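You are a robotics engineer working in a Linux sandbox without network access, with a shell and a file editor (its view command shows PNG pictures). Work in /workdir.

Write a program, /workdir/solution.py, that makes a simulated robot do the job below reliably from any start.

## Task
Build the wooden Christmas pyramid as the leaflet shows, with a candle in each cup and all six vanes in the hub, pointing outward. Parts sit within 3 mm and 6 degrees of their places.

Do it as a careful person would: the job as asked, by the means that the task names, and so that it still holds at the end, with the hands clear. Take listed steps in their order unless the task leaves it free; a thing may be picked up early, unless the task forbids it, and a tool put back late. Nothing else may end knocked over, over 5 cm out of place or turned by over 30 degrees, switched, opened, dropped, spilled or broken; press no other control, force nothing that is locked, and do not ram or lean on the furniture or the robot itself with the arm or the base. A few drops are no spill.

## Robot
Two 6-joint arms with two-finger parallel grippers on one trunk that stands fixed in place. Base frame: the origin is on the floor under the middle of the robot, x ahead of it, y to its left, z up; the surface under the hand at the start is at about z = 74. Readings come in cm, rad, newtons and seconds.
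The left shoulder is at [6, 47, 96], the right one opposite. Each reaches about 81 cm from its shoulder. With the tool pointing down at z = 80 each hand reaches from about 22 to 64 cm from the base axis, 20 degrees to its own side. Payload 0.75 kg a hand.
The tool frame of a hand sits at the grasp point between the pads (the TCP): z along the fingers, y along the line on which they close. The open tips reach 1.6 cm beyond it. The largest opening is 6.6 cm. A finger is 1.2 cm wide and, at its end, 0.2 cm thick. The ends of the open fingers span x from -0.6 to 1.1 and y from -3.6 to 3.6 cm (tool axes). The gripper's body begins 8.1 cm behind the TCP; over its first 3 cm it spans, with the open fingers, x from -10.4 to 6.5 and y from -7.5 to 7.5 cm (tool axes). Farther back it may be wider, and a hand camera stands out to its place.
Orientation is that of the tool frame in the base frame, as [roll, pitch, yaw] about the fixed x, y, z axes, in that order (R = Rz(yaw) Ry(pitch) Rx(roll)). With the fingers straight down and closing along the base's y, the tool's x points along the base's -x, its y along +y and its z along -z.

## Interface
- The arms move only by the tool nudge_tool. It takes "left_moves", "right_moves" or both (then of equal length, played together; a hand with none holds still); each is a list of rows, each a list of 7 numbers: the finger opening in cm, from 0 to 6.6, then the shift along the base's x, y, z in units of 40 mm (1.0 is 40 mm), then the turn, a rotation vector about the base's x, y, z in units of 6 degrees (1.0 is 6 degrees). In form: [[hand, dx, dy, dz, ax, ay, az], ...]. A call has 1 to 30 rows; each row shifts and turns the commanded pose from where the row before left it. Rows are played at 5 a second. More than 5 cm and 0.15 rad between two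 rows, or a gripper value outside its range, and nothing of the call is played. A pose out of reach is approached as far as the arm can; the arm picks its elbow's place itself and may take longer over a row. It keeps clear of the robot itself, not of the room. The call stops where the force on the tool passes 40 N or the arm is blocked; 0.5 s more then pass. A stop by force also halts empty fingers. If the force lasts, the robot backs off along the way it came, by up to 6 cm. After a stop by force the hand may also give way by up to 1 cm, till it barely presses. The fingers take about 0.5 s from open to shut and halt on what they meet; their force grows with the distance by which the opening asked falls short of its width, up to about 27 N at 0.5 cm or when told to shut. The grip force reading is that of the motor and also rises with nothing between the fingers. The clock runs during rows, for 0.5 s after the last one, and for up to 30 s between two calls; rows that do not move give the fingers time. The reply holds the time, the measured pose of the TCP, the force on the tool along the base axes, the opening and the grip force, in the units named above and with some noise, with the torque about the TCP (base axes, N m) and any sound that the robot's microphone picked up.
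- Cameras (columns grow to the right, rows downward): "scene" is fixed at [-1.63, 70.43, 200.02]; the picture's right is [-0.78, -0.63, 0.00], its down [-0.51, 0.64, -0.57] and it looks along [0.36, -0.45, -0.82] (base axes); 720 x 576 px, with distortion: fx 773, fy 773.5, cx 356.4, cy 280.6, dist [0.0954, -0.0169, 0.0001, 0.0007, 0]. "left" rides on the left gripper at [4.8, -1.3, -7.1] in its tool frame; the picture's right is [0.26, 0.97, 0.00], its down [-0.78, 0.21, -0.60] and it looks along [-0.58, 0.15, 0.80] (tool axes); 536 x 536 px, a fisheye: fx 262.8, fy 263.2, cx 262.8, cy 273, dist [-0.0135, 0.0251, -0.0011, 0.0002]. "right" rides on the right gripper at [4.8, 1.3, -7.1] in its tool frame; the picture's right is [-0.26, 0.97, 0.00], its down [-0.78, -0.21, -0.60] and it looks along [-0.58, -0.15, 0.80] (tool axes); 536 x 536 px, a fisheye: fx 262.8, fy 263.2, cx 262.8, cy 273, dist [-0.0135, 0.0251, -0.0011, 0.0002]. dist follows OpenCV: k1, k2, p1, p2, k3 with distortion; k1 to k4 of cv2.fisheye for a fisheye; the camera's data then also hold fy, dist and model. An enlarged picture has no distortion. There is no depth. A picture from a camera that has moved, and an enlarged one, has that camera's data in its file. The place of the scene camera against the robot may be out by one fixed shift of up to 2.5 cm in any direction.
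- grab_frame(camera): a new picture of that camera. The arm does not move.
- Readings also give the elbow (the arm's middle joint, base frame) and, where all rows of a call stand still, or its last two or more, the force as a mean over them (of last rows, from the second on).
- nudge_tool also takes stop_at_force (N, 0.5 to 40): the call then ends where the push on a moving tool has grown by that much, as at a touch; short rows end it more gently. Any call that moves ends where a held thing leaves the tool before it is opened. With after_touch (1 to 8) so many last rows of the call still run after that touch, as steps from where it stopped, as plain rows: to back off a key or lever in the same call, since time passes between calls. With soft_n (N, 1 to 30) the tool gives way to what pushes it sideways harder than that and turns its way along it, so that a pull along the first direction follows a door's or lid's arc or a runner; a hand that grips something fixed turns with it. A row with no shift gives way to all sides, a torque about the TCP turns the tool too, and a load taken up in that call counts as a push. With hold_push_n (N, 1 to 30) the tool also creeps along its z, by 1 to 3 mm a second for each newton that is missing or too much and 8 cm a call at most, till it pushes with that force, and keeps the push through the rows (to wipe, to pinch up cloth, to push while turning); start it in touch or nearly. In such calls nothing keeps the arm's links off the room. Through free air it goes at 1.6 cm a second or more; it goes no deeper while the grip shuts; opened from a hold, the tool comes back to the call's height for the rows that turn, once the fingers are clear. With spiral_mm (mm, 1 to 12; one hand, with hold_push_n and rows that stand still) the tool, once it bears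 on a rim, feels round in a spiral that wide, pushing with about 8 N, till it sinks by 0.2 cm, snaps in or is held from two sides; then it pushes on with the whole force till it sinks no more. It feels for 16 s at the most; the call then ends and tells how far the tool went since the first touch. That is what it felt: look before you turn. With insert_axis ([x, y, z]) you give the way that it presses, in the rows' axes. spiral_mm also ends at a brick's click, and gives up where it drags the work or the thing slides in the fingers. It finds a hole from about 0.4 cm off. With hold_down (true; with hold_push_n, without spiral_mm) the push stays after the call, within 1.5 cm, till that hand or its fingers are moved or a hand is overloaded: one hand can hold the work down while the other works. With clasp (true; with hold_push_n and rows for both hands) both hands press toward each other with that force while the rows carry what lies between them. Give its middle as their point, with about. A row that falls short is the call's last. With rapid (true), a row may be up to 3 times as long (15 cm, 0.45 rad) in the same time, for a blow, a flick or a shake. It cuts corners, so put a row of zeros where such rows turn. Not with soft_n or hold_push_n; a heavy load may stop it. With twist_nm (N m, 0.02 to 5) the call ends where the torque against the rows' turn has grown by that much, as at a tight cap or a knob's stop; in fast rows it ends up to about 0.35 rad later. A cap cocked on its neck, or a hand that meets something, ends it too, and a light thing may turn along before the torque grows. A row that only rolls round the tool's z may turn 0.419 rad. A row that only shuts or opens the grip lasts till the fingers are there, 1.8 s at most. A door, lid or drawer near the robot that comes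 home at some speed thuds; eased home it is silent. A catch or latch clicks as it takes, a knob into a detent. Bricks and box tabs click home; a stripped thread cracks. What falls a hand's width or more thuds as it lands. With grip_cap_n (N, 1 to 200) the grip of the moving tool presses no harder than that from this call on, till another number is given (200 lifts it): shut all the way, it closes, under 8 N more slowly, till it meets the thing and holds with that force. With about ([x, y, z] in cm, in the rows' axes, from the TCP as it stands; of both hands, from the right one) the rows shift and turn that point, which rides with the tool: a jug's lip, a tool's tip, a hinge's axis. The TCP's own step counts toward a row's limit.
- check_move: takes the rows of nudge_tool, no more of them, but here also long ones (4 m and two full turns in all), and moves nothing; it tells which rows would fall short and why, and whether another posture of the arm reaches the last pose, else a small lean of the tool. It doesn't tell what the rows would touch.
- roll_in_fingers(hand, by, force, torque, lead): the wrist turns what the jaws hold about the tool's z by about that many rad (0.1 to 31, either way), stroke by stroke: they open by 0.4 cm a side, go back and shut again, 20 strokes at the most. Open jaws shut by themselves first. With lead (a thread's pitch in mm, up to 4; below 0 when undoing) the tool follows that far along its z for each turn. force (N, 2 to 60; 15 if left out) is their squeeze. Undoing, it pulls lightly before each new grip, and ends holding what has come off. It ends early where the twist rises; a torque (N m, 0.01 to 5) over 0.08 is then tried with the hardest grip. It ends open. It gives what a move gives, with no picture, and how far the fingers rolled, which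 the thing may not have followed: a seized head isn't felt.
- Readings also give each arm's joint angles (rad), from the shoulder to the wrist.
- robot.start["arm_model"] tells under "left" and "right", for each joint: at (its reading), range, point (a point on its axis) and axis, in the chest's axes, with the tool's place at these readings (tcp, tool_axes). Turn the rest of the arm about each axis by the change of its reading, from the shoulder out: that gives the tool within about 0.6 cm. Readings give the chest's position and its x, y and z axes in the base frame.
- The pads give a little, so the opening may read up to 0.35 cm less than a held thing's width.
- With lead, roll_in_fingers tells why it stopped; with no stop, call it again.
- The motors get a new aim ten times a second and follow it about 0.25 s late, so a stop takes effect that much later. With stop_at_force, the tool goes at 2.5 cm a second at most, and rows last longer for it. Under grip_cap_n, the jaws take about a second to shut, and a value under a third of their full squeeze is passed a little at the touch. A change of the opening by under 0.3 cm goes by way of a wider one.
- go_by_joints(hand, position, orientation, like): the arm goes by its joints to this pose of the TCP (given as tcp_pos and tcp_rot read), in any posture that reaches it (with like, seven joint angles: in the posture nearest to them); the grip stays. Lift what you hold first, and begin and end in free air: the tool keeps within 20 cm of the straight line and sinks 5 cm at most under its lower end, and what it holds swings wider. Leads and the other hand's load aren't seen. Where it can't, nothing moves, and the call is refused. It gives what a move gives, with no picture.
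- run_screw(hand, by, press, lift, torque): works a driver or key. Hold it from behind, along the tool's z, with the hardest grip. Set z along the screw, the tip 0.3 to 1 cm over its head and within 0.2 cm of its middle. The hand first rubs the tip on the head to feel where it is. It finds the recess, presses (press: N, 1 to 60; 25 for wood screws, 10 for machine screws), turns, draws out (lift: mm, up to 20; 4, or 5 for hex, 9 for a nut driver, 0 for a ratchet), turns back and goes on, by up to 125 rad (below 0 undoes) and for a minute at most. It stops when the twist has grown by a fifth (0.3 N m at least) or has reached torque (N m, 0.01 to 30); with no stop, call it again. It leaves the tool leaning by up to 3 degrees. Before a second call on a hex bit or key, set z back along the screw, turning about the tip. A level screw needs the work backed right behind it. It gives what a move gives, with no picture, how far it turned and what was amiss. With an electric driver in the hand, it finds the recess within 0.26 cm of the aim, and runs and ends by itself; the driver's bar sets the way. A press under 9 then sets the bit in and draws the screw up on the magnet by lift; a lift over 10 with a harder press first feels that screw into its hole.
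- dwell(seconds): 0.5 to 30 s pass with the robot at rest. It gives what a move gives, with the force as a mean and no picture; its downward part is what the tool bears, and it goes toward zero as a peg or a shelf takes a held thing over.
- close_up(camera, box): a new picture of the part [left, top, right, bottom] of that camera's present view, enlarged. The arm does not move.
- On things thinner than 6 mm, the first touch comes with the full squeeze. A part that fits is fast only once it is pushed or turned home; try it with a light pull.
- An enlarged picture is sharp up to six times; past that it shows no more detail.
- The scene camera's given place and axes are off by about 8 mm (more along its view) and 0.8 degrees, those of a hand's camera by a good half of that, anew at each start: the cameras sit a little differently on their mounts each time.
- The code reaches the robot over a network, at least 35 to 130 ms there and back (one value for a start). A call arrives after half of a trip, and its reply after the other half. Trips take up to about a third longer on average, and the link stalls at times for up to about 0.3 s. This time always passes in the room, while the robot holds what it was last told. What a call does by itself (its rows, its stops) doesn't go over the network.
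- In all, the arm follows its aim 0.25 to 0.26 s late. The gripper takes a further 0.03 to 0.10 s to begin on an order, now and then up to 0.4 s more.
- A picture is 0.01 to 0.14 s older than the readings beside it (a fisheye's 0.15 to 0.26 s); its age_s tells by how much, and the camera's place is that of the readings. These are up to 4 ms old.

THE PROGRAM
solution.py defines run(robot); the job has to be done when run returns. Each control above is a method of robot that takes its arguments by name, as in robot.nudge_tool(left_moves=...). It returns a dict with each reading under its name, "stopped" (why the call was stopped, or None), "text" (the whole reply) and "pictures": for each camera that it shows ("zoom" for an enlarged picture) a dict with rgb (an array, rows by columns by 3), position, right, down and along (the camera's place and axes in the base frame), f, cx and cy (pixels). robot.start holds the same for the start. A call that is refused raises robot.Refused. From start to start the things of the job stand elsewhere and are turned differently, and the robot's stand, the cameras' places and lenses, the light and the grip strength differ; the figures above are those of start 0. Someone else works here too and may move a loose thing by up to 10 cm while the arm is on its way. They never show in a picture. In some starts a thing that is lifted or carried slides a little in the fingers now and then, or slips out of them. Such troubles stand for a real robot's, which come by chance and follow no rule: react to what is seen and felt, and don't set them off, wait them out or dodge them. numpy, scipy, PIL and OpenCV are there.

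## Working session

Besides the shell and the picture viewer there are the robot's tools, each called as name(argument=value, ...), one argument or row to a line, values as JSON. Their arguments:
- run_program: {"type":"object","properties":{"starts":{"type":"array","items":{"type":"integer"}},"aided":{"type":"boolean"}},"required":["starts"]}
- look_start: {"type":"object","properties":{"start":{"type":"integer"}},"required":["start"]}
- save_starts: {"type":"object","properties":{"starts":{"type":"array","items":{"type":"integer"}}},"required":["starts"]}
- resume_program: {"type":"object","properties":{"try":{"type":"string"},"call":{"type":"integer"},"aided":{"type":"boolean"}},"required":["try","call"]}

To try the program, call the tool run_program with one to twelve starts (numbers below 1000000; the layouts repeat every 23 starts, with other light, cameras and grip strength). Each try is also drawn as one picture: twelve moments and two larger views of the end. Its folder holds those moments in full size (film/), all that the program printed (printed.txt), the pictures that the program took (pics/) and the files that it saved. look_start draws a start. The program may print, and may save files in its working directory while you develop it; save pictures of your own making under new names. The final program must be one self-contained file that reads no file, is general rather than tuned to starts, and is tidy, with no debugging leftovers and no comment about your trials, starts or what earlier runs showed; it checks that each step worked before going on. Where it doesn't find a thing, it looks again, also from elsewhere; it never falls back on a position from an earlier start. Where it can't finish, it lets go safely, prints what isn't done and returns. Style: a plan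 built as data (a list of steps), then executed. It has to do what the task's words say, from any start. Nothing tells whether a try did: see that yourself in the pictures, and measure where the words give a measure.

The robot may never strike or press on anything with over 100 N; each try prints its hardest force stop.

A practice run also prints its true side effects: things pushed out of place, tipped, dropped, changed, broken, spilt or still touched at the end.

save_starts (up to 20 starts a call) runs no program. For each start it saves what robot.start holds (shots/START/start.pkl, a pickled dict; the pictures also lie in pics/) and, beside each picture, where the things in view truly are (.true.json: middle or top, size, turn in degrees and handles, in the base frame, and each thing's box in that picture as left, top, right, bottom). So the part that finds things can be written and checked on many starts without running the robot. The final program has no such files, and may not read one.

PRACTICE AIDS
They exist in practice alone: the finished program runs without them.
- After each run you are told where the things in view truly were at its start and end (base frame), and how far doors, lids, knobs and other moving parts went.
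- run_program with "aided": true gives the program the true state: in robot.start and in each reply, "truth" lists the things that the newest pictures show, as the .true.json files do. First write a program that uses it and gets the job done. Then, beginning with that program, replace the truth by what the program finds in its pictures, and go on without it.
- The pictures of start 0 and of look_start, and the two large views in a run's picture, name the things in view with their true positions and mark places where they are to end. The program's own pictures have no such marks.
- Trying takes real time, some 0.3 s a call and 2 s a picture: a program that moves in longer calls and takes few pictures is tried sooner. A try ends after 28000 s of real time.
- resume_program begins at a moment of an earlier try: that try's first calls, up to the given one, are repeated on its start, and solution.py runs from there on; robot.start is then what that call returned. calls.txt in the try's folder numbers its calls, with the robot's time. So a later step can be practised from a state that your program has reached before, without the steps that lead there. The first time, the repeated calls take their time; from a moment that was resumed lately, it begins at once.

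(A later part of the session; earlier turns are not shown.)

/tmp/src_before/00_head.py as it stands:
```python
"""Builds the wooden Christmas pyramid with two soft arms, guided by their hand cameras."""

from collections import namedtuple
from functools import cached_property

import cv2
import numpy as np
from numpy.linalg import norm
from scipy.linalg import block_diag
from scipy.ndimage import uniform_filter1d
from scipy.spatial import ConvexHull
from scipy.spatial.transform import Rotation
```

```bash
cd /workdir; cat src/00_head.py src/10_geometry.py src/20_shape.py src/30_parts.py src/32_steps.py
```

```text
"""Builds the wooden Christmas pyramid with two soft arms, guided by their hand cameras."""

from collections import Counter, namedtuple
from contextlib import suppress
from functools import cached_property
from itertools import product

import cv2
import numpy as np
from numpy.linalg import norm
from scipy.linalg import block_diag
from scipy.ndimage import uniform_filter1d
from scipy.spatial import ConvexHull
from scipy.spatial.transform import Rotation

# ---------------------------------------------------------------- geometry (cm, rad)

X, Y, Z = np.eye(3)
DEG = np.pi / 180
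TABLE = 74.0
RANDOM = np.random.default_rng(0)


def unit(v):
    v = np.asarray(v, float)
    return v / (np.sqrt((v * v).sum(-1, keepdims=True)) + 1e-12)


def turn(vector):
    return cv2.Rodrigues(np.asarray(vector, float))[0]


def turn_vector(R):
    return Rotation.from_matrix(R).as_rotvec()


def turn_onto(a, b):
    """The smallest rotation that takes the direction a to the direction b."""
    axis = np.cross(a, b)
    if norm(axis) < 1e-9:
        return np.eye(3) if a @ b > 0 else turn(np.pi * unit(np.cross(a, [0.3, 0.8, 0.5])))
    return turn(unit(axis) * np.arctan2(norm(axis), a @ b))


def angle(a, b):
    return float(np.arccos(np.clip(unit(a) @ unit(b), -1, 1)))


def pose(R=None, p=(0, 0, 0)):
    T = np.eye(4)
    if R is not None:
        T[:3, :3] = R
    T[:3, 3] = p
    return T


def inverse(T):
    return pose(T[:3, :3].T, -T[:3, 3] @ T[:3, :3])


def shifted(T, shift):
    return pose(T[:3, :3], T[:3, 3] + shift)


def place(T, points):
    return np.asarray(points, float) @ T[:3, :3].T + T[:3, 3]


def unplace(T, points):
    return (np.asarray(points, float) - T[:3, 3]) @ T[:3, :3]


def twist(v):
    return pose(turn(v[3:]), v[:3])


def gap(A, B):
    """Shift and rotation vector from pose A to pose B, in the outer axes."""
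    return B[:3, 3] - A[:3, 3], turn_vector(B[:3, :3] @ A[:3, :3].T)


def blend(A, B, share):
    shift, spin = gap(A, B)
    return pose(turn(spin * share) @ A[:3, :3], A[:3, 3] + shift * share)


def ring(count, phase=0.0):
    a = (np.arange(count) + phase) * 2 * np.pi / count
    return np.c_[np.cos(a), np.sin(a), 0 * a]


def shares(length, spacing, least=1):
    count = max(least, int(round(length / spacing)))
    return (np.arange(count) + 0.5) / count


def ramp(value, low, high):
    return np.clip((value - low) / (high - low), 0, 1)


# ---------------------------------------------------------------- shapes

PALE, DARK, RED, GREEN, BRASS, BLACK, PAPER, BLUE, HOLE = range(9)


class Shape:
    """A rigid body as edges to look for, surface points and convex solids."""

    def __init__(self):
        self.edges, self.limbs, self.skin, self.hulls = [], [], [], []
        self.portable, self.rocking, self.play = False, 0.002, np.full(3, 0.0003)

    def edge(self, points, along, first, second, colour, bevel=0.0):
        """Edge points between two faces, given by their normals."""
        ones = np.ones((len(points), 1))
        self.edges.append(np.hstack([points, ones * along, ones * first, ones * second, ones * colour, ones * bevel]))

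    def line(self, a, b, first, second, colour, bevel=0.0):
        length = norm(b - a)
        points = a + shares(length, 0.2 + length / 25, 2)[:, None] * (b - a)
        self.edge(points, unit(b - a), first, second, colour, bevel)

    def cover(self, points, normals, colour):
        ones = np.ones((len(points), 1))
        self.skin.append(np.hstack([points, ones * normals, ones * colour]))

    def turned(self, profile, colour, at=(0, 0, 0)):
        """A lathe part; the profile lists (radius, height) from the foot up."""
        path = np.array([(0, profile[0][1]), *profile, (0, profile[-1][1])], float)
        steps = np.diff(path, axis=0)
        normals = unit(steps[:, ::-1] * [1, -1])
        run = []
        for i, (r, z) in enumerate(profile):
            a, b = normals[i], normals[i + 1]
            bend = np.arctan2(a[0] * b[1] - a[1] * b[0], a @ b)
            if abs(bend) > 0.6:
                out = ring(int(16 + 7 * r))
                self.edge(at + r * out + z * Z, np.cross(Z, out), a[0] * out + a[1] * Z, b[0] * out + b[1] * Z, colour)
            run.append(at + r * ring(24 if r > 3 else 10) + z * Z)
            if bend < -0.01 or i == len(profile) - 1:
                if np.ptp(np.vstack(run)[:, 2]) > 0.05:
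                    self.hulls.append(np.vstack(run))
                run = run[-1:]
        for start, step, n in zip(path, steps, normals):
            if abs(n[0]) > 0.5 and norm(step) > 0.25:
                for r, z in start + shares(norm(step), 0.25 + norm(step) / 25)[:, None] * step:
                    self.limbs.append([[*(at + z * Z), r, *n, colour]])
            for r, z in start + shares(norm(step), 0.7 + norm(step) / 15)[:, None] * step:
                out = ring(int(5 + 4 * r), z)
                self.cover(at + r * out + z * Z, n[0] * out + n[1] * Z, colour)
        return self

    def prism(self, outline, low, high, colour, T=np.eye(4), bevel=0.0):
        """A convex outline, listed anticlockwise, drawn up from low to high."""
        flat = np.array(outline, float)
        foot, top = (place(T, np.c_[flat, np.full(len(flat), z)]) for z in (low, high))
        up = T[:3, 2]
        sides = unit(np.cross(np.roll(foot, -1, 0) - foot, up))
        for i, side in enumerate(sides):
            j = (i + 1) % len(flat)
            self.line(foot[i], foot[j], side, -up, colour, bevel)
            self.line(top[i], top[j], side, up, colour, bevel)
            self.line(foot[i], top[i], sides[i - 1], side, colour, bevel)
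            for s in shares(high - low, 0.7):
                spread = shares(norm(foot[j] - foot[i]), 0.9)[:, None] * (foot[j] - foot[i])
                self.cover(foot[i] + spread + s * (high - low) * up, side, colour)
        size = np.ptp(flat, axis=0)
        grid = np.meshgrid(*(flat[:, k].min() + size[k] * shares(size[k], 0.45 + size[k] / 30) for k in (0, 1)))
        face = place(T, np.c_[grid[0].ravel(), grid[1].ravel(), np.full(grid[0].size, low)])
        face = face[(face @ sides.T < (foot * sides).sum(1)).all(1)]
        self.cover(face, -up, colour)
        self.cover(face + (high - low) * up, up, colour)
        self.hulls.append(np.vstack([foot, top]))
        return self

    def box(self, low, high, colour, bevel=0.0):
        outline = [(low[0], low[1]), (high[0], low[1]), (high[0], high[1]), (low[0], high[1])]
        return self.prism(outline, low[2], high[2], colour, bevel=bevel)

    def bore(self, at, radius, facing=Z):
        out = ring(16)
        self.edge(at + radius * out, np.cross(Z, out), facing, -out, HOLE)
        return self

    def slot(self, T, length, width):
        corners = place(T, np.array([(-1, -1, 0), (1, -1, 0), (1, 1, 0), (-1, 1, 0)]) * [length / 2, width / 2, 0])
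        for a, b in zip(corners, np.roll(corners, -1, 0)):
            self.line(a, b, Z, unit(np.cross(Z, b - a)), HOLE)
        return self

    def done(self):
        self.edges, self.skin = np.vstack(self.edges), np.vstack(self.skin)
        self.limbs = np.vstack(self.limbs) if self.limbs else np.zeros((0, 7))
        self.round = len(self.limbs) > 0
        self.solids = [np.unique(ConvexHull(h).equations.round(4) + 0.0, axis=0) for h in self.hulls]
        self.planes, self.splits = np.vstack(self.solids), np.cumsum([len(s) for s in self.solids])[:-1]
        self.colour, self.plain = int(self.skin[0, 6]), np.ptp(self.skin[:, 6]) == 0
        self.middles = np.array([(h.min(0) + h.max(0)) / 2 for h in self.hulls])
        self.radii = np.array([norm(h - m, axis=1).max() for h, m in zip(self.hulls, self.middles)])
        self.corners = np.vstack(self.hulls)
        self.low, self.high = self.corners.min(0), self.corners.max(0)
        self.middle = (self.low + self.high) / 2
        self.radius = norm(self.corners - self.middle, axis=1).max()
        cloud = np.vstack([self.corners, self.edges[:, :3], self.skin[:, :3]])
        self.cloud = cloud[np.unique(np.round(cloud / (0.3 + self.radius / 22)), axis=0, return_index=True)[1]]
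        return self

    @cached_property
    def rests(self):
        """The poses in which the body can lie on the table, upright first."""
        if not self.portable:
            return [pose(p=TABLE * Z)]
        weights = [ConvexHull(h).volume for h in self.hulls]
        centre = np.average([h.mean(0) for h in self.hulls], axis=0, weights=weights)
        faces = ConvexHull(self.corners).equations
        found = {}
        for *down, offset in faces[np.argsort(faces[:, 2])]:
            height = -offset - centre @ down
            if (faces[:, :3] @ (centre + height * np.array(down)) + faces[:, 3]).max() < 1e-6:
                found.setdefault(round(height, 1), pose(turn_onto(np.array(down), -Z), (TABLE - offset) * Z))
        return [T for k, (height, T) in enumerate(found.items()) if k == 0 or height < min(found) + 2.5]

    def hides(self, eye, points, margin):
        """Which points lie behind or inside the body, seen from the eye."""
        hidden = np.zeros(len(points), bool)
        rays = points - eye
        to = self.middles - eye
        near = (to * to).sum(1) - (unit(rays) @ to.T) ** 2 < (self.radii + max(margin, 0)) ** 2
        for k in np.flatnonzero(near.any(0)):
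            pick = np.flatnonzero(near[:, k] & ~hidden)
            planes = self.solids[k]
            rate = rays[pick] @ planes[:, :3].T + 1e-12
            cut = (margin - planes[:, :3] @ eye - planes[:, 3]) / rate
            enter = np.where(rate < 0, cut, 0).max(1, initial=0)
            hidden[pick] = enter < np.where(rate > 0, cut, 1).min(1, initial=1)
        return hidden

    def beyond(self, points):
        """How far each point lies outside the bounding box."""
        return np.maximum(points - self.high, self.low - points).max(-1)

    def distances(self, points):
        """A lower bound of each point's distance from the body; below zero inside."""
        heights = self.planes[:, :3] @ points.T + self.planes[:, 3:]
        return np.min([part.max(0) for part in np.split(heights, self.splits)], axis=0)

    def distance(self, points, limit):
        points = points[self.beyond(points) < limit]
        return min(limit, self.distances(points).min()) if len(points) else limit

    def outline(self, eye):
        """Edge points that face the eye: place, direction, outward side, colour, whether on the silhouette."""
        P, along, first, second = (self.edges[:, k:k + 3] for k in (0, 3, 6, 9))
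        colour, bevel = self.edges[:, 12], self.edges[:, 13:]
        view = unit(eye - P)
        a, b = (first * view).sum(1), (second * view).sum(1)
        hole = colour == HOLE
        side = unit(np.cross(view, along))
        side *= np.sign((side * np.where(hole[:, None], second, first + second)).sum(1, keepdims=True) + 1e-9)
        rim = (np.minimum(a, b) < 0) & ~hole
        keep = np.where(hole, a > 0.15, (np.maximum(a, b) > 0) & (rim | (np.minimum(a, b) > 0.2)))
        keep &= np.abs((along * view).sum(1)) < 0.97
        core = (first + second) / (1 + (first * second).sum(1, keepdims=True))
        P = P + bevel * (np.where(rim[:, None], side, unit(core)) - core)
        centre, r, nr, nz = self.limbs[:, :3], *self.limbs[:, 3:6].T
        to = eye - centre
        cosine = (nr * r - nz * to[:, 2]) / (nr * np.hypot(to[:, 0], to[:, 1]) + 1e-9)
        found = [(P[keep], along[keep], side[keep], colour[keep], rim[keep])]
        keep = np.abs(cosine) < 0.9
        for way in (-1, 1):
            a = np.arctan2(to[:, 1], to[:, 0]) + way * np.arccos(np.clip(cosine, -1, 1))
            out = np.c_[np.cos(a), np.sin(a), 0 * a]
            limb = (centre + r[:, None] * out, nr[:, None] * Z - nz[:, None] * out,
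                    nr[:, None] * out + nz[:, None] * Z, self.limbs[:, 6], keep)
            found.append([v[keep] for v in limb])
        return [np.concatenate(v) for v in zip(*found)]


# ---------------------------------------------------------------- the kit and the robot's body

KIT = ["base", "leaflet", "fir", "crossbar", "spindle", "rack", "holder", *["candle"] * 4, "hub", "stand", *["vane"] * 6]
CUPS = 9.2 * ring(4, 0.5)
CUP_FLOOR, CUP_RIM = 2.2, 3.7
POST_X, POST_SHOULDER, POST_TOP = 6.4, 16.5, 18.1
SPINDLE_LENGTH, CAROUSEL_TOP = 19.8, 2.4
HUB_TOP, HUB_BORE, TAB = 2.2, 2.75, 1.9
SLOTS = [pose(turn(Z * k * 60 * DEG)) @ pose(p=[3.4, 0, HUB_TOP]) for k in range(6)]
RACK_SLOTS = [pose(turn(Z * 90 * DEG), [x, 0, 2.6]) for x in np.arange(-12.5, 13, 5)]
CANDLE_HOLES = [pose(p=[x, 0, 0.5]) for x in (-6, -2, 2, 6)]
HOMES = {"candle": ("holder", CANDLE_HOLES),
         "vane": ("rack", [slot @ pose(turn(Z * way)) for slot in RACK_SLOTS for way in (0, np.pi)])}
BLADE = pose(turn(X * 32 * DEG), [0, 0, 0.9])
PINCH = np.array([0.33, 0, 1.3])
WIDE = 6.6


def make_shapes():
    base = Shape().turned([(10.97, 0), (10.97, 1.35), (10.49, 2.2)], DARK)
    for at in CUPS:
        base.turned([(1.43, 2.24), (1.43, 2.32), (1.04, 2.32), (1.04, CUP_RIM)], BRASS, at).bore(at + CUP_RIM * Z, 0.72)
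    for x in (-POST_X, POST_X):
        base.turned([(0.89, 2.2), (0.89, 4), (0.65, 4.7), (0.85, 7), (0.65, 14), (0.89, 15), (0.89, POST_SHOULDER),
                     (0.39, POST_SHOULDER), (0.39, 17.96), (0.26, POST_TOP)], PALE, x * X)
    base.turned([(1.075, 2.2), (1.075, CUP_RIM)], BRASS).bore(CUP_RIM * Z, 0.515)
    candle = Shape().turned([(0.59, 0), (0.69, 0.12), (0.69, 6.4), (0.2, 7.2)], RED)
    spindle = Shape().turned([(0.36, 0), (0.49, 0.14), (0.49, 1.6), (4.79, 1.6), (4.79, CAROUSEL_TOP),
                              (0.49, CAROUSEL_TOP), (0.49, 19.66), (0.36, SPINDLE_LENGTH)], PALE)
    fir = Shape().turned([(2.6, 0), (2.6, 0.88), (1.98, 2), (2.2, 2), (2.2, 2.88), (1.62, 4), (1.8, 4), (1.8, 4.88),
                          (1.18, 6), (1.3, 6), (1.3, 6.88), (0.7, 8)], GREEN).bore(8 * Z, 0.56).bore(0 * Z, 0.6, -Z)
    bar = Shape().box([-8, -1.3, 0], [8, 1.3, 1.2], RED)
    for x, radius in ((-POST_X, 0.45), (0, 0.57), (POST_X, 0.45)):
        bar.bore(x * X + 1.2 * Z, radius)
    hub = Shape().turned([(4.6, 0), (4.6, 2.11), (4.5, HUB_TOP), (1.09, HUB_TOP), (1.09, 4.58), (0.4, 5.2)], DARK)
    for slot in SLOTS:
        hub.slot(slot, 1.46, 0.47)
    vane = Shape().box([-0.9, -0.585, 0], [1.5, 0.585, 1.6], PALE, 0.06)
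    vane.box([-0.7, -0.18, -TAB], [0.7, 0.18, 0], PALE, 0.05)
    half = [(1.49, 0.55), (7.39, 2.1), (8.91, 1.43), (9.2, 1.0)]
    vane.prism([(x, -y) for x, y in half] + half[::-1], -0.13, 0.13, PALE, BLADE, 0.04)
    rack = Shape().box([-14.5, -2, 0], [14.5, 2, 0.5], PALE, 0.05).box([-14.5, -1.75, 0.5], [14.5, 1.75, 2.6], PALE, 0.05)
    for slot in RACK_SLOTS:
        rack.slot(slot, 1.55, 0.5)
    holder = Shape().box([-8.5, -2.2, 0], [8.5, 2.2, 2], PALE)
    for hole in CANDLE_HOLES:
        holder.bore(hole[:3, 3] + 1.5 * Z, 0.82)
    stand = Shape().box([-3.5, -3.5, 0], [3.5, 3.5, 2], PALE).bore(2 * Z, 0.62)
    leaflet = Shape().prism([(0, -21), (29.7, -21), (29.7, 21), (0, 21)], 0, 0.1, PAPER, pose(turn(-Y * 61.5 * DEG), 0.2 * Z))
    leaflet.skin = [skin[(skin[:, 2] < 4) & (skin[:, 5] > -0.1)] for skin in leaflet.skin]
    shapes = dict(base=base, candle=candle, spindle=spindle, fir=fir, crossbar=bar, hub=hub, vane=vane,
                  rack=rack, holder=holder, stand=stand, leaflet=leaflet)
    for part in (candle, spindle, fir, bar, hub, vane):
        part.portable = True
    spindle.rocking = vane.rocking = 0.02
    hub.play, vane.play, candle.play = np.array([0.015, 0.015, 0.04]), np.full(3, 0.015), np.full(3, 0.003)
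    return {kind: shape.done() for kind, shape in shapes.items()}


SHAPES = make_shapes()
# ---------------------------------------------------------------- the leaflet's steps

Step = namedtuple("Step", "name part host places mouths")
CUP_SEATS = [pose(p=cup + CUP_FLOOR * Z) for cup in CUPS]
PLAN = [
    *[Step(f"candle {k + 1} in a cup", "candle", "base", CUP_SEATS, [CUP_RIM - CUP_FLOOR]) for k in range(4)],
    Step("spindle in the bearing", "spindle", "base", [pose(p=CUP_FLOOR * Z)], [14.6, CUP_RIM - CUP_FLOOR]),
    Step("fir over the spindle", "fir", "base", [pose(p=(CUP_FLOOR + CAROUSEL_TOP) * Z)],
         [SPINDLE_LENGTH - CAROUSEL_TOP]),
    Step("crossbar on the posts", "crossbar", "base", [pose(p=POST_SHOULDER * Z)],
         [CUP_FLOOR + SPINDLE_LENGTH - POST_SHOULDER, POST_TOP - POST_SHOULDER]),
    Step("hub on the spindle", "hub", "base", [pose(p=(CUP_FLOOR + SPINDLE_LENGTH - HUB_BORE) * Z)], [HUB_BORE]),
    *[Step(f"vane {k + 1} in the hub", "vane", "hub", SLOTS, [TAB]) for k in range(6)],
]


class Seat(namedtuple("Seat", "host local mouths spin", defaults=[0.0])):
    """A part's place on its host, once that is turned by spin. The mouths are the heights at which the part enters something."""

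    @property
    def T(self):
        return self.host.T @ pose(about_z(self.spin)) @ self.local

    def holds(self, thing, distance, degrees):
        """Whether the thing sits here within these limits."""
        there = inverse(self.T) @ thing.T
        spin = 0 if thing.shape.round else min(angle(there[:3, 0], T[:3, 0]) for T in SYMMETRIES[thing.kind])
        return norm(there[:3, 3]) < distance and max(angle(there[:3, 2], Z), spin) < degrees * DEG


def free_seats(cell, step):
    taken = [thing.seat.local for thing in cell.all(step.part) if thing.seat]
    return [Seat(host, local, step.mouths) for host in cell.all(step.host) for local in step.places
            if not any(local is T for T in taken)]
```

```bash
cd /workdir; cat src/35_kin.py src/37_body.py src/40_view.py src/45_belief.py
```

```text
# ---------------------------------------------------------------- arm kinematics

SIDE = {"left": -1, "right": 1}
OTHER = {"left": "right", "right": "left"}
UPPER, FORE, HAND, BEND = 30.585, 30.0, 19.97, 0.196
LOW = np.array([-1.4, -1.6, 0.5, -2.8, 0.22, -2.88])
HIGH = np.array([1.5, 1.17, 2.9, 2.8, 2.08, 2.88])
PARK = np.array([0.0, -0.9, 2.35, 0.0, 1.1, 0.0])


def about_z(a):
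    c, s = np.cos(a), np.sin(a)
    return np.array([[c, -s, 0], [s, c, 0], [0, 0, 1]])


def about_y(a):
    c, s = np.cos(a), np.sin(a)
    return np.array([[c, 0, s], [0, 1, 0], [-s, 0, c]])


def shoulder(hand):
    return np.array([6.0, -47.0 * SIDE[hand], 96.0])


def chain(hand, q):
    """The tool's pose, and a point and the axis of each joint."""
    s, root = SIDE[hand], shoulder(hand)
    waist = about_z(s * q[0])
    elbow = root + UPPER * waist @ about_y(q[1] + BEND)[:, 2]
    fore = waist @ about_y(q[1] + q[2]) @ about_z(s * q[3])
    wrist = elbow + FORE * fore[:, 2]
    R = fore @ about_y(q[4]) @ about_z(s * q[5])
    axes = np.array([s * Z, waist[:, 1], waist[:, 1], s * fore[:, 2], fore[:, 1], s * R[:, 2]])
    return pose(R, wrist + HAND * R[:, 2]), np.array([root, root, elbow, wrist, wrist, wrist]), axes


def forward(hand, q):
    return chain(hand, q)[0]


def jacobian(hand, q):
    T, points, axes = chain(hand, q)
    return np.vstack([np.cross(axes, T[:3, 3] - points).T, axes.T])


def joints_for(hand, T):
    """Elbow-up joint angles for one tool pose or a stack of them."""
    s = SIDE[hand]
    x, y, z = np.moveaxis(T[..., :3, 3] - HAND * T[..., :3, 2] - shoulder(hand), -1, 0)
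    waist, r = np.arctan2(y, x), np.hypot(x, y)
    fold = np.arccos(np.clip((r * r + z * z - UPPER ** 2 - FORE ** 2) / (2 * UPPER * FORE), -1, 1))
    lean = np.arctan2(r, z) - np.arctan2(FORE * np.sin(fold), UPPER + FORE * np.cos(fold))
    pitch = lean + fold
    across = np.stack([-np.sin(waist), np.cos(waist), 0 * waist], -1)
    along = np.stack([np.cos(waist) * np.sin(pitch), np.sin(waist) * np.sin(pitch), np.cos(pitch)], -1)
    M = np.stack([np.cross(across, along), across, along], -2) @ T[..., :3, :3]
    return np.stack([s * waist, lean - BEND, fold + BEND, s * np.arctan2(M[..., 1, 2], M[..., 0, 2]),
                     np.arccos(np.clip(M[..., 2, 2], -1, 1)), s * np.arctan2(M[..., 2, 1], -M[..., 2, 0])], -1)


def slack(q):
    """How far a posture stays from the joints' ends and from singular postures."""
    return np.minimum(q - LOW, HIGH - q).min(-1)


def gravity(hand, q):
    """The torque of the arm's weight on each joint, in N m."""
    T, points, axes = chain(hand, q)
    centres = np.array([(points[1] + 2 * points[2]) / 3, (points[2] + points[3]) / 2, points[3] + 8 * T[:3, 2]])
    carried = np.array([[0, 0, 0], [1, 1, 1], [0, 1, 1], [0, 0, 1], [0, 0, 1], [0, 0, 1]]) * [0.08, 0.08, 0.08]
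    levers = ((centres[None] - points[:, None]) * carried[..., None]).sum(1)
    return (np.cross(levers, -Z) * axes).sum(1)


def make_finger(side):
    """A finger in the tool's axes, with the jaws shut."""
    def corner(x, z, outer):
        return np.array([x, side * (0.02 + 0.097 * (1.5 - z) + outer * (0.2 + 0.348 * (1.5 - z))), z])

    finger = Shape()
    blade = [(2.0, -4.3), (0.87, 1.6), (-0.14, 1.6), (-2.5, -5.0)]
    faces = unit([[0, -side, -0.097], [0, side, 0.445]])
    for a, b in zip(blade, blade[1:]):
        for outer, face in enumerate(faces):
            finger.line(corner(*a, outer), corner(*b, outer), face, unit([b[1] - a[1], 0, a[0] - b[0]]), BLACK)
    root = [(2.0, -4.3), (3.0, -4.9), (3.2, -5.8), (2.6, -8.1), (-2.6, -8.1), (-2.5, -5.0)]
    for outline in (blade, root):
        finger.hulls.append(np.array([corner(*a, outer) for a in outline for outer in (0, 1)]))
        finger.cover(finger.hulls[-1], faces[0], BLACK)
    return finger.done()


def make_palm(side):
    palm = Shape().box([-2.5, -7.8, -10.7], [2.2, 7.8, -7.8], BLACK).box([-3.5, -3.4, -22], [3, 3.4, -10], BLACK)
    palm.box([-11, -2.8, -15], [-3, 2.8, -10], BLACK)
    return palm.box([2, 1.3 * side - 1.4, -9.5], [6.8, 1.3 * side + 1.4, -6.6], BLACK).done()


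FINGERS = {side: make_finger(side) for side in (-1, 1)}
PALMS = {hand: make_palm(side) for hand, side in SIDE.items()}
LINK = Shape().turned([(3.2, -3), (3.2, FORE + 2)], BLACK).done()
BEAM_CORNER = np.array([17.0, 86.0])
MOUNTS = {hand: pose(turn(Z * side * 14.8 * DEG) @ turn(-Y * 36.6 * DEG) @ turn(Z * 90 * DEG), [4.82, 1.29 * side, -7.11])
          for hand, side in SIDE.items()}


def finger_bodies(T, opening):
    return [(FINGERS[side], shifted(T, T[:3, 1] * side * opening / 2)) for side in (-1, 1)]


def arm_bodies(hand, T, opening):
    """Fingers, palm, forearm and upper arm, each as (shape, pose)."""
    _, joints, axes = chain(hand, joints_for(hand, T))
    bodies = finger_bodies(T, opening) + [(PALMS[hand], T)]
    for k in (2, 1):
        along = unit(joints[k + 1] - joints[k])
        bodies.append((LINK, pose(np.c_[np.cross(axes[1], along), axes[1], along], joints[k])))
    return bodies


def clearance(movers, others, limit):
    """The least distance between two lists of bodies, up to the limit."""
    if not others:
        return limit
    middles = np.array([place(T, shape.middle) for shape, T in others])
    radii = np.array([shape.radius for shape, _ in others])
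    for shape, T in movers:
        for k in np.flatnonzero(shape.beyond(unplace(T, middles)) < radii + limit):
            other, between = others[k][0], inverse(others[k][1]) @ T
            limit = other.distance(place(between, shape.cloud), limit)
            limit = shape.distance(unplace(between, other.cloud), limit)
    return limit


def headroom(bodies):
    return min((shape.corners @ T[2, :3]).min() + T[2, 3] for shape, T in bodies) - TABLE


def concealed(bodies, eye, points):
    """Which points the bodies hide from the eye."""
    hidden = np.zeros(len(points), bool)
    rays = unit(points - eye)
    for shape, T in bodies:
        to = place(T, shape.middle) - eye
        if len(points) and to @ to - max((rays @ to).max(), 0) ** 2 < (shape.radius + 0.1) ** 2:
            hidden |= shape.hides(unplace(T, eye), unplace(T, points), 0.08 if shape.colour == BLACK else 0.02)
    return hidden


# ---------------------------------------------------------------- pictures

def likeness(rgb):
    """How well colours match each material, along a new last axis."""
    level = np.log(rgb + np.float32(8))
    rg, gb, light = level[..., 0] - level[..., 1], level[..., 1] - level[..., 2], rgb.max(-1)
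    wood = ramp(rg + gb, 0.12, 0.35) * ramp(rg, 0.02, 0.12) * ramp(rg - gb, 0.8, 0.55)
    return np.stack([
        wood * ramp(gb - rg, -0.2, -0.05),
        ramp(rg, 0.03, 0.15) * ramp(rg - gb, 0.85, 0.6) * ramp(gb - rg, 0.3, 0.1),
        ramp(rg - gb, 0.3, 0.55) * ramp(rg, 0.3, 0.5),
        ramp(gb - rg, 0.2, 0.4) * ramp(rg, -0.02, -0.12),
        ramp(gb - rg, 0.1, 0.3) * ramp(gb, 0.35, 0.6) * ramp(rg, -0.15, -0.05),
        ramp(light, 100, 70) * ramp(np.abs(rg) + np.abs(gb), 0.5, 0.3),
        ramp(light, 100, 140) * ramp(rg + gb, -0.1, 0) * ramp(rg + gb, 0.6, 0.45),
        ramp(rg + gb, -0.08, -0.2) * ramp(gb, 0.05, 0),
        np.ones_like(rg)], -1)


class View:
    """One picture with its lens and, once situated, the place of its camera."""

    def __init__(self, picture):
        self.arm = self.readings = self.T = self.robot = None
        self.rgb = cv2.GaussianBlur(np.asarray(picture["rgb"], np.float32), (0, 0), 0.7)
        self.size = np.array(self.rgb.shape[1::-1])
        self.focal = np.array([picture["f"], picture.get("fy", picture["f"])])
        self.centre = np.array([picture["cx"], picture["cy"]])
        self.fisheye = picture.get("model") == "fisheye"
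        self.dist = picture.get("dist")

    @cached_property
    def materials(self):
        return np.moveaxis(likeness(self.rgb) * 255, -1, 0).astype(np.uint8)

    def project(self, points):
        """Pixels of points in the camera's axes."""
        flat, depth, k = points[..., :2], points[..., 2:], self.dist
        if self.fisheye:
            r = norm(flat, axis=-1, keepdims=True) + 1e-9
            a = np.arctan2(r, depth)
            flat = flat / r * a * np.polyval([*k[3::-1], 1], np.minimum(a * a, 2.5))
        else:
            flat = flat / np.maximum(depth, 0.01)
            if k is not None:
                r2 = np.minimum((flat * flat).sum(-1, keepdims=True), 1.5)
                skew = np.array([k[3], k[2]])
                flat = flat * (1 + k[0] * r2 + k[1] * r2 * r2 + 2 * (flat @ skew)[..., None]) + r2 * skew
        return flat * self.focal + self.centre

    def holds(self, pixels, border=3):
        inside = ((pixels > border) & (pixels < self.size - 1 - border)).all(-1)
        if self.fisheye:
            inside &= norm((pixels - self.centre) / self.focal, axis=-1) < 1.03
        return inside

    def uncovered(self, bodies):
        """The pixels that show none of the bodies."""
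        mask = np.ones(self.size[::-1], np.uint8)
        for shape, T in bodies:
            for hull in shape.hulls:
                if len(hull) <= 16:
                    hull = (hull[:, None] + hull).reshape(-1, 3) / 2
                points = place(inverse(self.T) @ T, hull)
                points = points[points[:, 2] > 0.15 * norm(points, axis=1)]
                if len(points):
                    outline = cv2.convexHull(self.project(points).round().astype(np.int32))
                    cv2.polylines(cv2.fillConvexPoly(mask, outline, 0), [outline], True, 0, 3)
        return mask > 0

    def votes(self, points, colour, mask):
        """How well the colour shows at each point, and whether the point is in view and on the mask."""
        pixels = self.project(unplace(self.T, points).astype(np.float32))
        u, v = np.moveaxis(np.clip(pixels + 0.5, 0, self.size - 1).astype(int), -1, 0)
        seen = self.holds(pixels) & mask[v, u]
        return seen * self.materials[colour][v, u] / 255, seen

    def sample(self, pixels):
        flat = pixels.reshape(len(pixels), -1, 2).astype(np.float32)
        found = cv2.remap(self.rgb, flat, None, cv2.INTER_LINEAR, borderMode=cv2.BORDER_REPLICATE)
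        return found.reshape(*pixels.shape[:-1], 3)

    def frames(self, points, along, side):
        """Pixel, outward normal in the picture and pixels per cm for edge points in the camera's axes."""
        pixels = self.project(points)
        normals = unit(self.project(points + 1e-3 * along) - pixels)[:, ::-1] * [1, -1]
        scale = ((self.project(points + 1e-3 * side) - pixels) * normals).sum(1) * 1e3
        return pixels, normals * np.sign(scale)[:, None], np.abs(scale)

    def edges_near(self, pixels, normals, colour, rim, reach):
        """The likeliest edges on each normal: their offsets in pixels and their weights."""
        steps = np.arange(-reach - 5, reach + 6)
        lines = pixels[:, None] + steps[:, None] * normals[:, None]
        beside = (normals[:, ::-1] * [1, -1])[:, None, None] * np.array([-2.5, -0.8, 0.8, 2.5])[:, None]
        strips = self.sample(lines[:, :, None] + beside)
        profile = strips.mean(2)
        level = uniform_filter1d(profile, 13, axis=1, mode="nearest")[:, 1:-1] + 14

        def contrast(change):
            grey = change.mean(-1, keepdims=True)
            return np.sqrt(grey[..., 0] ** 2 + 3 * ((change - grey) ** 2).sum(-1))

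        change = profile[:, 2:] - profile[:, :-2]
        level = level[:, 4:-4]
        before, power, after = (contrast(change[:, 4 + k:change.shape[1] - 4 + k] / level) for k in (-1, 0, 1))
        askew = contrast((strips[:, 5:-5, 3] - strips[:, 5:-5, 0]) / level) / 2.5
        match = likeness(profile)[np.arange(len(pixels)), :, colour]
        inner, outer = match[:, 2:-8], match[:, 8:-2]
        match = np.where(rim[:, None], inner * (1 - 0.5 * outer), 0.6 * np.minimum(inner, outer))
        match = np.where(colour[:, None] == HOLE, change[:, 4:-4].sum(-1) < 0, match)
        weight = (0.06 + match) * power ** 2 / (power ** 2 + 0.008) * ramp(askew / (power + 1e-6), 0.7, 0.3)
        weight *= (power > before) & (power >= after) & (power > 0.03)
        offset = steps[5:-5] + np.clip((after - before) / (2 * (2 * power - before - after) + 1e-6), -0.5, 0.5)
        best = np.argsort(-weight, axis=1)[:, :4]
        return np.take_along_axis(offset, best, 1), np.take_along_axis(weight, best, 1)


# ---------------------------------------------------------------- one estimate of arms, cameras and things

def adjoint(T):
    R = T[:3, :3]
    return np.block([[R, np.cross(T[:3, 3], R.T).T], [0 * R, R]])


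def spread(shift, spin, R=np.eye(3)):
    """A pose covariance from deviations along and about the outer axes, in the axes R."""
    axes = np.kron(np.eye(2), R)
    return axes.T @ np.diag(np.r_[np.ones(3) * shift, np.ones(3) * spin] ** 2) @ axes


class Belief:
    """A Kalman filter over a tree of nodes, each of which rides on its parent."""

    def __init__(self):
        self.nodes, self.cov = [], np.zeros((0, 0))

    def add(self, node, cov):
        node.slots = slice(len(self.cov), len(self.cov) + len(cov))
        self.cov = block_diag(self.cov, cov)
        self.nodes.append(node)

    def rates(self, node, other=None):
        """How each error moves the node against the other one, in the node's axes."""
        rates = np.zeros((6, len(self.cov)))
        for link, sign in ((node, 1), (other, -1)):
            while link is not None:
                rates[:, link.slots] += sign * link.rates()
                link = link.parent
        return adjoint(inverse(node.T)) @ rates

    def fade(self, slots, keep, cov):
        self.cov[slots] *= keep
        self.cov[:, slots] *= keep
        self.cov[slots, slots] += cov

    def correct(self, rates, before, after, change):
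        gain = np.linalg.solve(before, rates @ self.cov).T
        self.cov -= gain @ (before - after) @ gain.T
        self.cov = (self.cov + self.cov.T) / 2
        step = gain @ change
        for node in self.nodes:
            node.correct(step[node.slots])


class Frame:
    def __init__(self, belief, parent, local, cov):
        self.belief, self.parent, self.local = belief, parent, local
        belief.add(self, cov)

    @property
    def T(self):
        return self.local if self.parent is None else self.parent.T @ self.local

    def rates(self):
        return adjoint(self.T)

    def correct(self, step):
        self.local = self.local @ twist(step)

    def doubt(self, shift, spin, about):
        """The covariance of shifts along and turns about the axes of another pose."""
        between = adjoint(inverse(self.T) @ about)
        return between @ spread(shift, spin) @ between.T

    def loosen(self, shift, spin, about):
        self.belief.fade(self.slots, 1, self.doubt(shift, spin, about))

    def put(self, parent, T, shift, spin, about):
        """Forget the old place: the frame now rides on the parent, at about T."""
        self.parent, self.local = parent, T if parent is None else inverse(parent.T) @ T
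        self.belief.fade(self.slots, 0, self.doubt(shift, spin, about))


class Thing(Frame):
    def __init__(self, belief, kind):
        super().__init__(belief, None, np.eye(4), np.eye(6))
        self.kind, self.shape = kind, SHAPES[kind]
        self.found, self.handled, self.failures = False, False, []
        self.origin = self.seat = self.grip = None

    @property
    def stack(self):
        """The thing and those on which it rides."""
        return [self] + (self.parent.stack if isinstance(self.parent, Thing) else [])

    @property
    def body(self):
        return self.shape, self.T

    @property
    def middle(self):
        return place(self.T, self.shape.middle)

    def slacken(self):
        """Allow for what the thing may have crept since it was last seen."""
        if self.grip:
            self.loosen(0.01, 0.004, self.parent.T @ pose(p=PINCH))
        elif self.parent:
            self.loosen(self.shape.play[0] + 0.002, self.shape.play, self.T)
        else:
            self.loosen([0.05, 0.05, 0], 0.003 * Z, pose(p=self.middle))

    def upset(self):
        """The covariance of the sudden shifts that the thing may suffer."""
        if self.grip:
            return self.doubt([0.4, 0.1, 0.4], [0.05, 0.15, 0.05], self.parent.T @ pose(p=PINCH))
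        if self.parent:
            return self.doubt([0.02, 0.02, 0.3], 4 * self.shape.play, self.T)
        return self.doubt([0.5, 0.5, 0.05], [0.01, 0.01, 0.15], pose(p=self.middle))

    def lay(self, T, doubt):
        """The thing is loose, at about T; unless it leans on something, the table settles its height and tilt."""
        shape, flat, self.seat = self.shape, on_table(self.shape, T), None
        spin, middle = min(2 * doubt / shape.radius, 0.15), pose(p=place(T, shape.middle))
        if not shape.portable or abs(headroom([(shape, T)])) < 0.25 and angle(flat[:3, 2], T[:3, 2]) < 0.06:
            self.put(None, flat, [doubt, doubt, 0.01], [shape.rocking, shape.rocking, spin], middle)
        else:
            self.put(None, T, doubt, spin, middle)


# ---------------------------------------------------------------- fitting a shape's edges to pictures

Fit = namedtuple("Fit", "T change cov quality seen")


def edges_in_view(shape, T, view, blockers):
    eye = unplace(T, view.T[:3, 3])
    points, along, side, colour, rim = shape.outline(eye)
    C = inverse(view.T) @ T
    pixels, normals, scale = view.frames(place(C, points), along @ C[:3, :3].T, side @ C[:3, :3].T)
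    probes = points + 0.03 * side + 0.06 * unit(eye - points)
    keep = ~shape.hides(eye, probes, -0.015)
    whole = keep.sum()
    keep &= view.holds(pixels)
    blockers = blockers + [body for body in view.robot if body[0] is not shape]
    keep[keep] = ~concealed(blockers, view.T[:3, 3], place(T, probes[keep]))
    if shape.plain:
        rim[rim & keep] = ~shape.hides(eye, 3 * probes[rim & keep] - 2 * eye + 0.3 * side[rim & keep], 0)
    rates = scale[:, None] * np.c_[side, np.cross(points, side)]
    return [v[keep] for v in (pixels, normals, colour.astype(int), rim, scale, rates)], keep.sum() / np.clip(whole, 1, 200)


def settle_on_edges(rates, offsets, weights, noise, stiffness, so_far, steps, widths):
    """Pull each trial step onto the edges with a narrowing tolerance and keep the best one."""
    trust = min(1.0, 60 / len(rates))
    products = (rates[:, :, None] * rates[:, None]).reshape(-1, 36)
    for width in widths:
        variance = noise ** 2 + width ** 2
        misses = (offsets - (steps @ rates.T)[..., None]).astype(np.float32)
        votes = weights * np.exp(-np.minimum(misses ** 2 / (2 * variance[:, None]).astype(np.float32), 30))
        support = votes.sum(-1)
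        pull = trust / (support + 0.1) / variance
        normal = stiffness + ((support * pull) @ products).reshape(-1, 6, 6)
        worth = trust * np.log1p(support / 0.1).sum(1) - 0.5 * ((steps + so_far) @ stiffness * (steps + so_far)).sum(1)
        force = ((votes * offsets).sum(-1) * pull) @ rates - stiffness @ so_far
        steps = np.linalg.solve(normal, force[..., None])[..., 0]
    best = worth.argmax()
    return steps[best], np.linalg.inv(normal[best]), support[best]


def fit(shape, start, cov, views, blockers):
    """The pose near start that lays the shape's edges on those in the views; None if too little shows."""
    T, change, doubt, stiffness = start, np.zeros(6), cov, np.linalg.inv(cov)
    for stage in range(5):
        parts, seen, widest = [], 0, 0
        for view in views:
            (pixels, normals, colour, rim, scale, rates), share = edges_in_view(shape, T, view, blockers)
            if len(pixels) >= 8:
                reach = int(min(3 * np.sqrt(np.percentile((rates @ doubt * rates).sum(1), 90)) + 4, 48))
                parts.append((rates, *view.edges_near(pixels, normals, colour, rim, reach), scale, rim))
                seen, widest = max(seen, share), max(widest, reach)
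        if not parts:
            return None
        rates, offsets, weights, scale, rim = map(np.concatenate, zip(*parts))
        steps = np.zeros((1, 6))
        if stage < 2 and widest > 7:
            steps = np.vstack([steps, 1.2 * RANDOM.multivariate_normal(np.zeros(6), doubt, widest, method="eigh")])
        widths = np.r_[np.geomspace(widest / 5, 0.7, 7), 0.5]
        step, after, support = settle_on_edges(rates, offsets, weights, np.hypot(0.6, 0.015 * scale), stiffness,
                                               change, steps, widths)
        T = T @ twist(step)
        change = np.r_[gap(np.eye(4), inverse(start) @ T)]
        doubt = 2 * after + 0.02 * np.outer(step, step) + (0.04 * cov if stage == 0 else 0)
        if np.abs(rates @ step).max() < 2.5:
            break
    return Fit(T, change, after, np.average(np.minimum(support / 0.25, 1), weights=0.3 + 0.7 * rim), seen)
```

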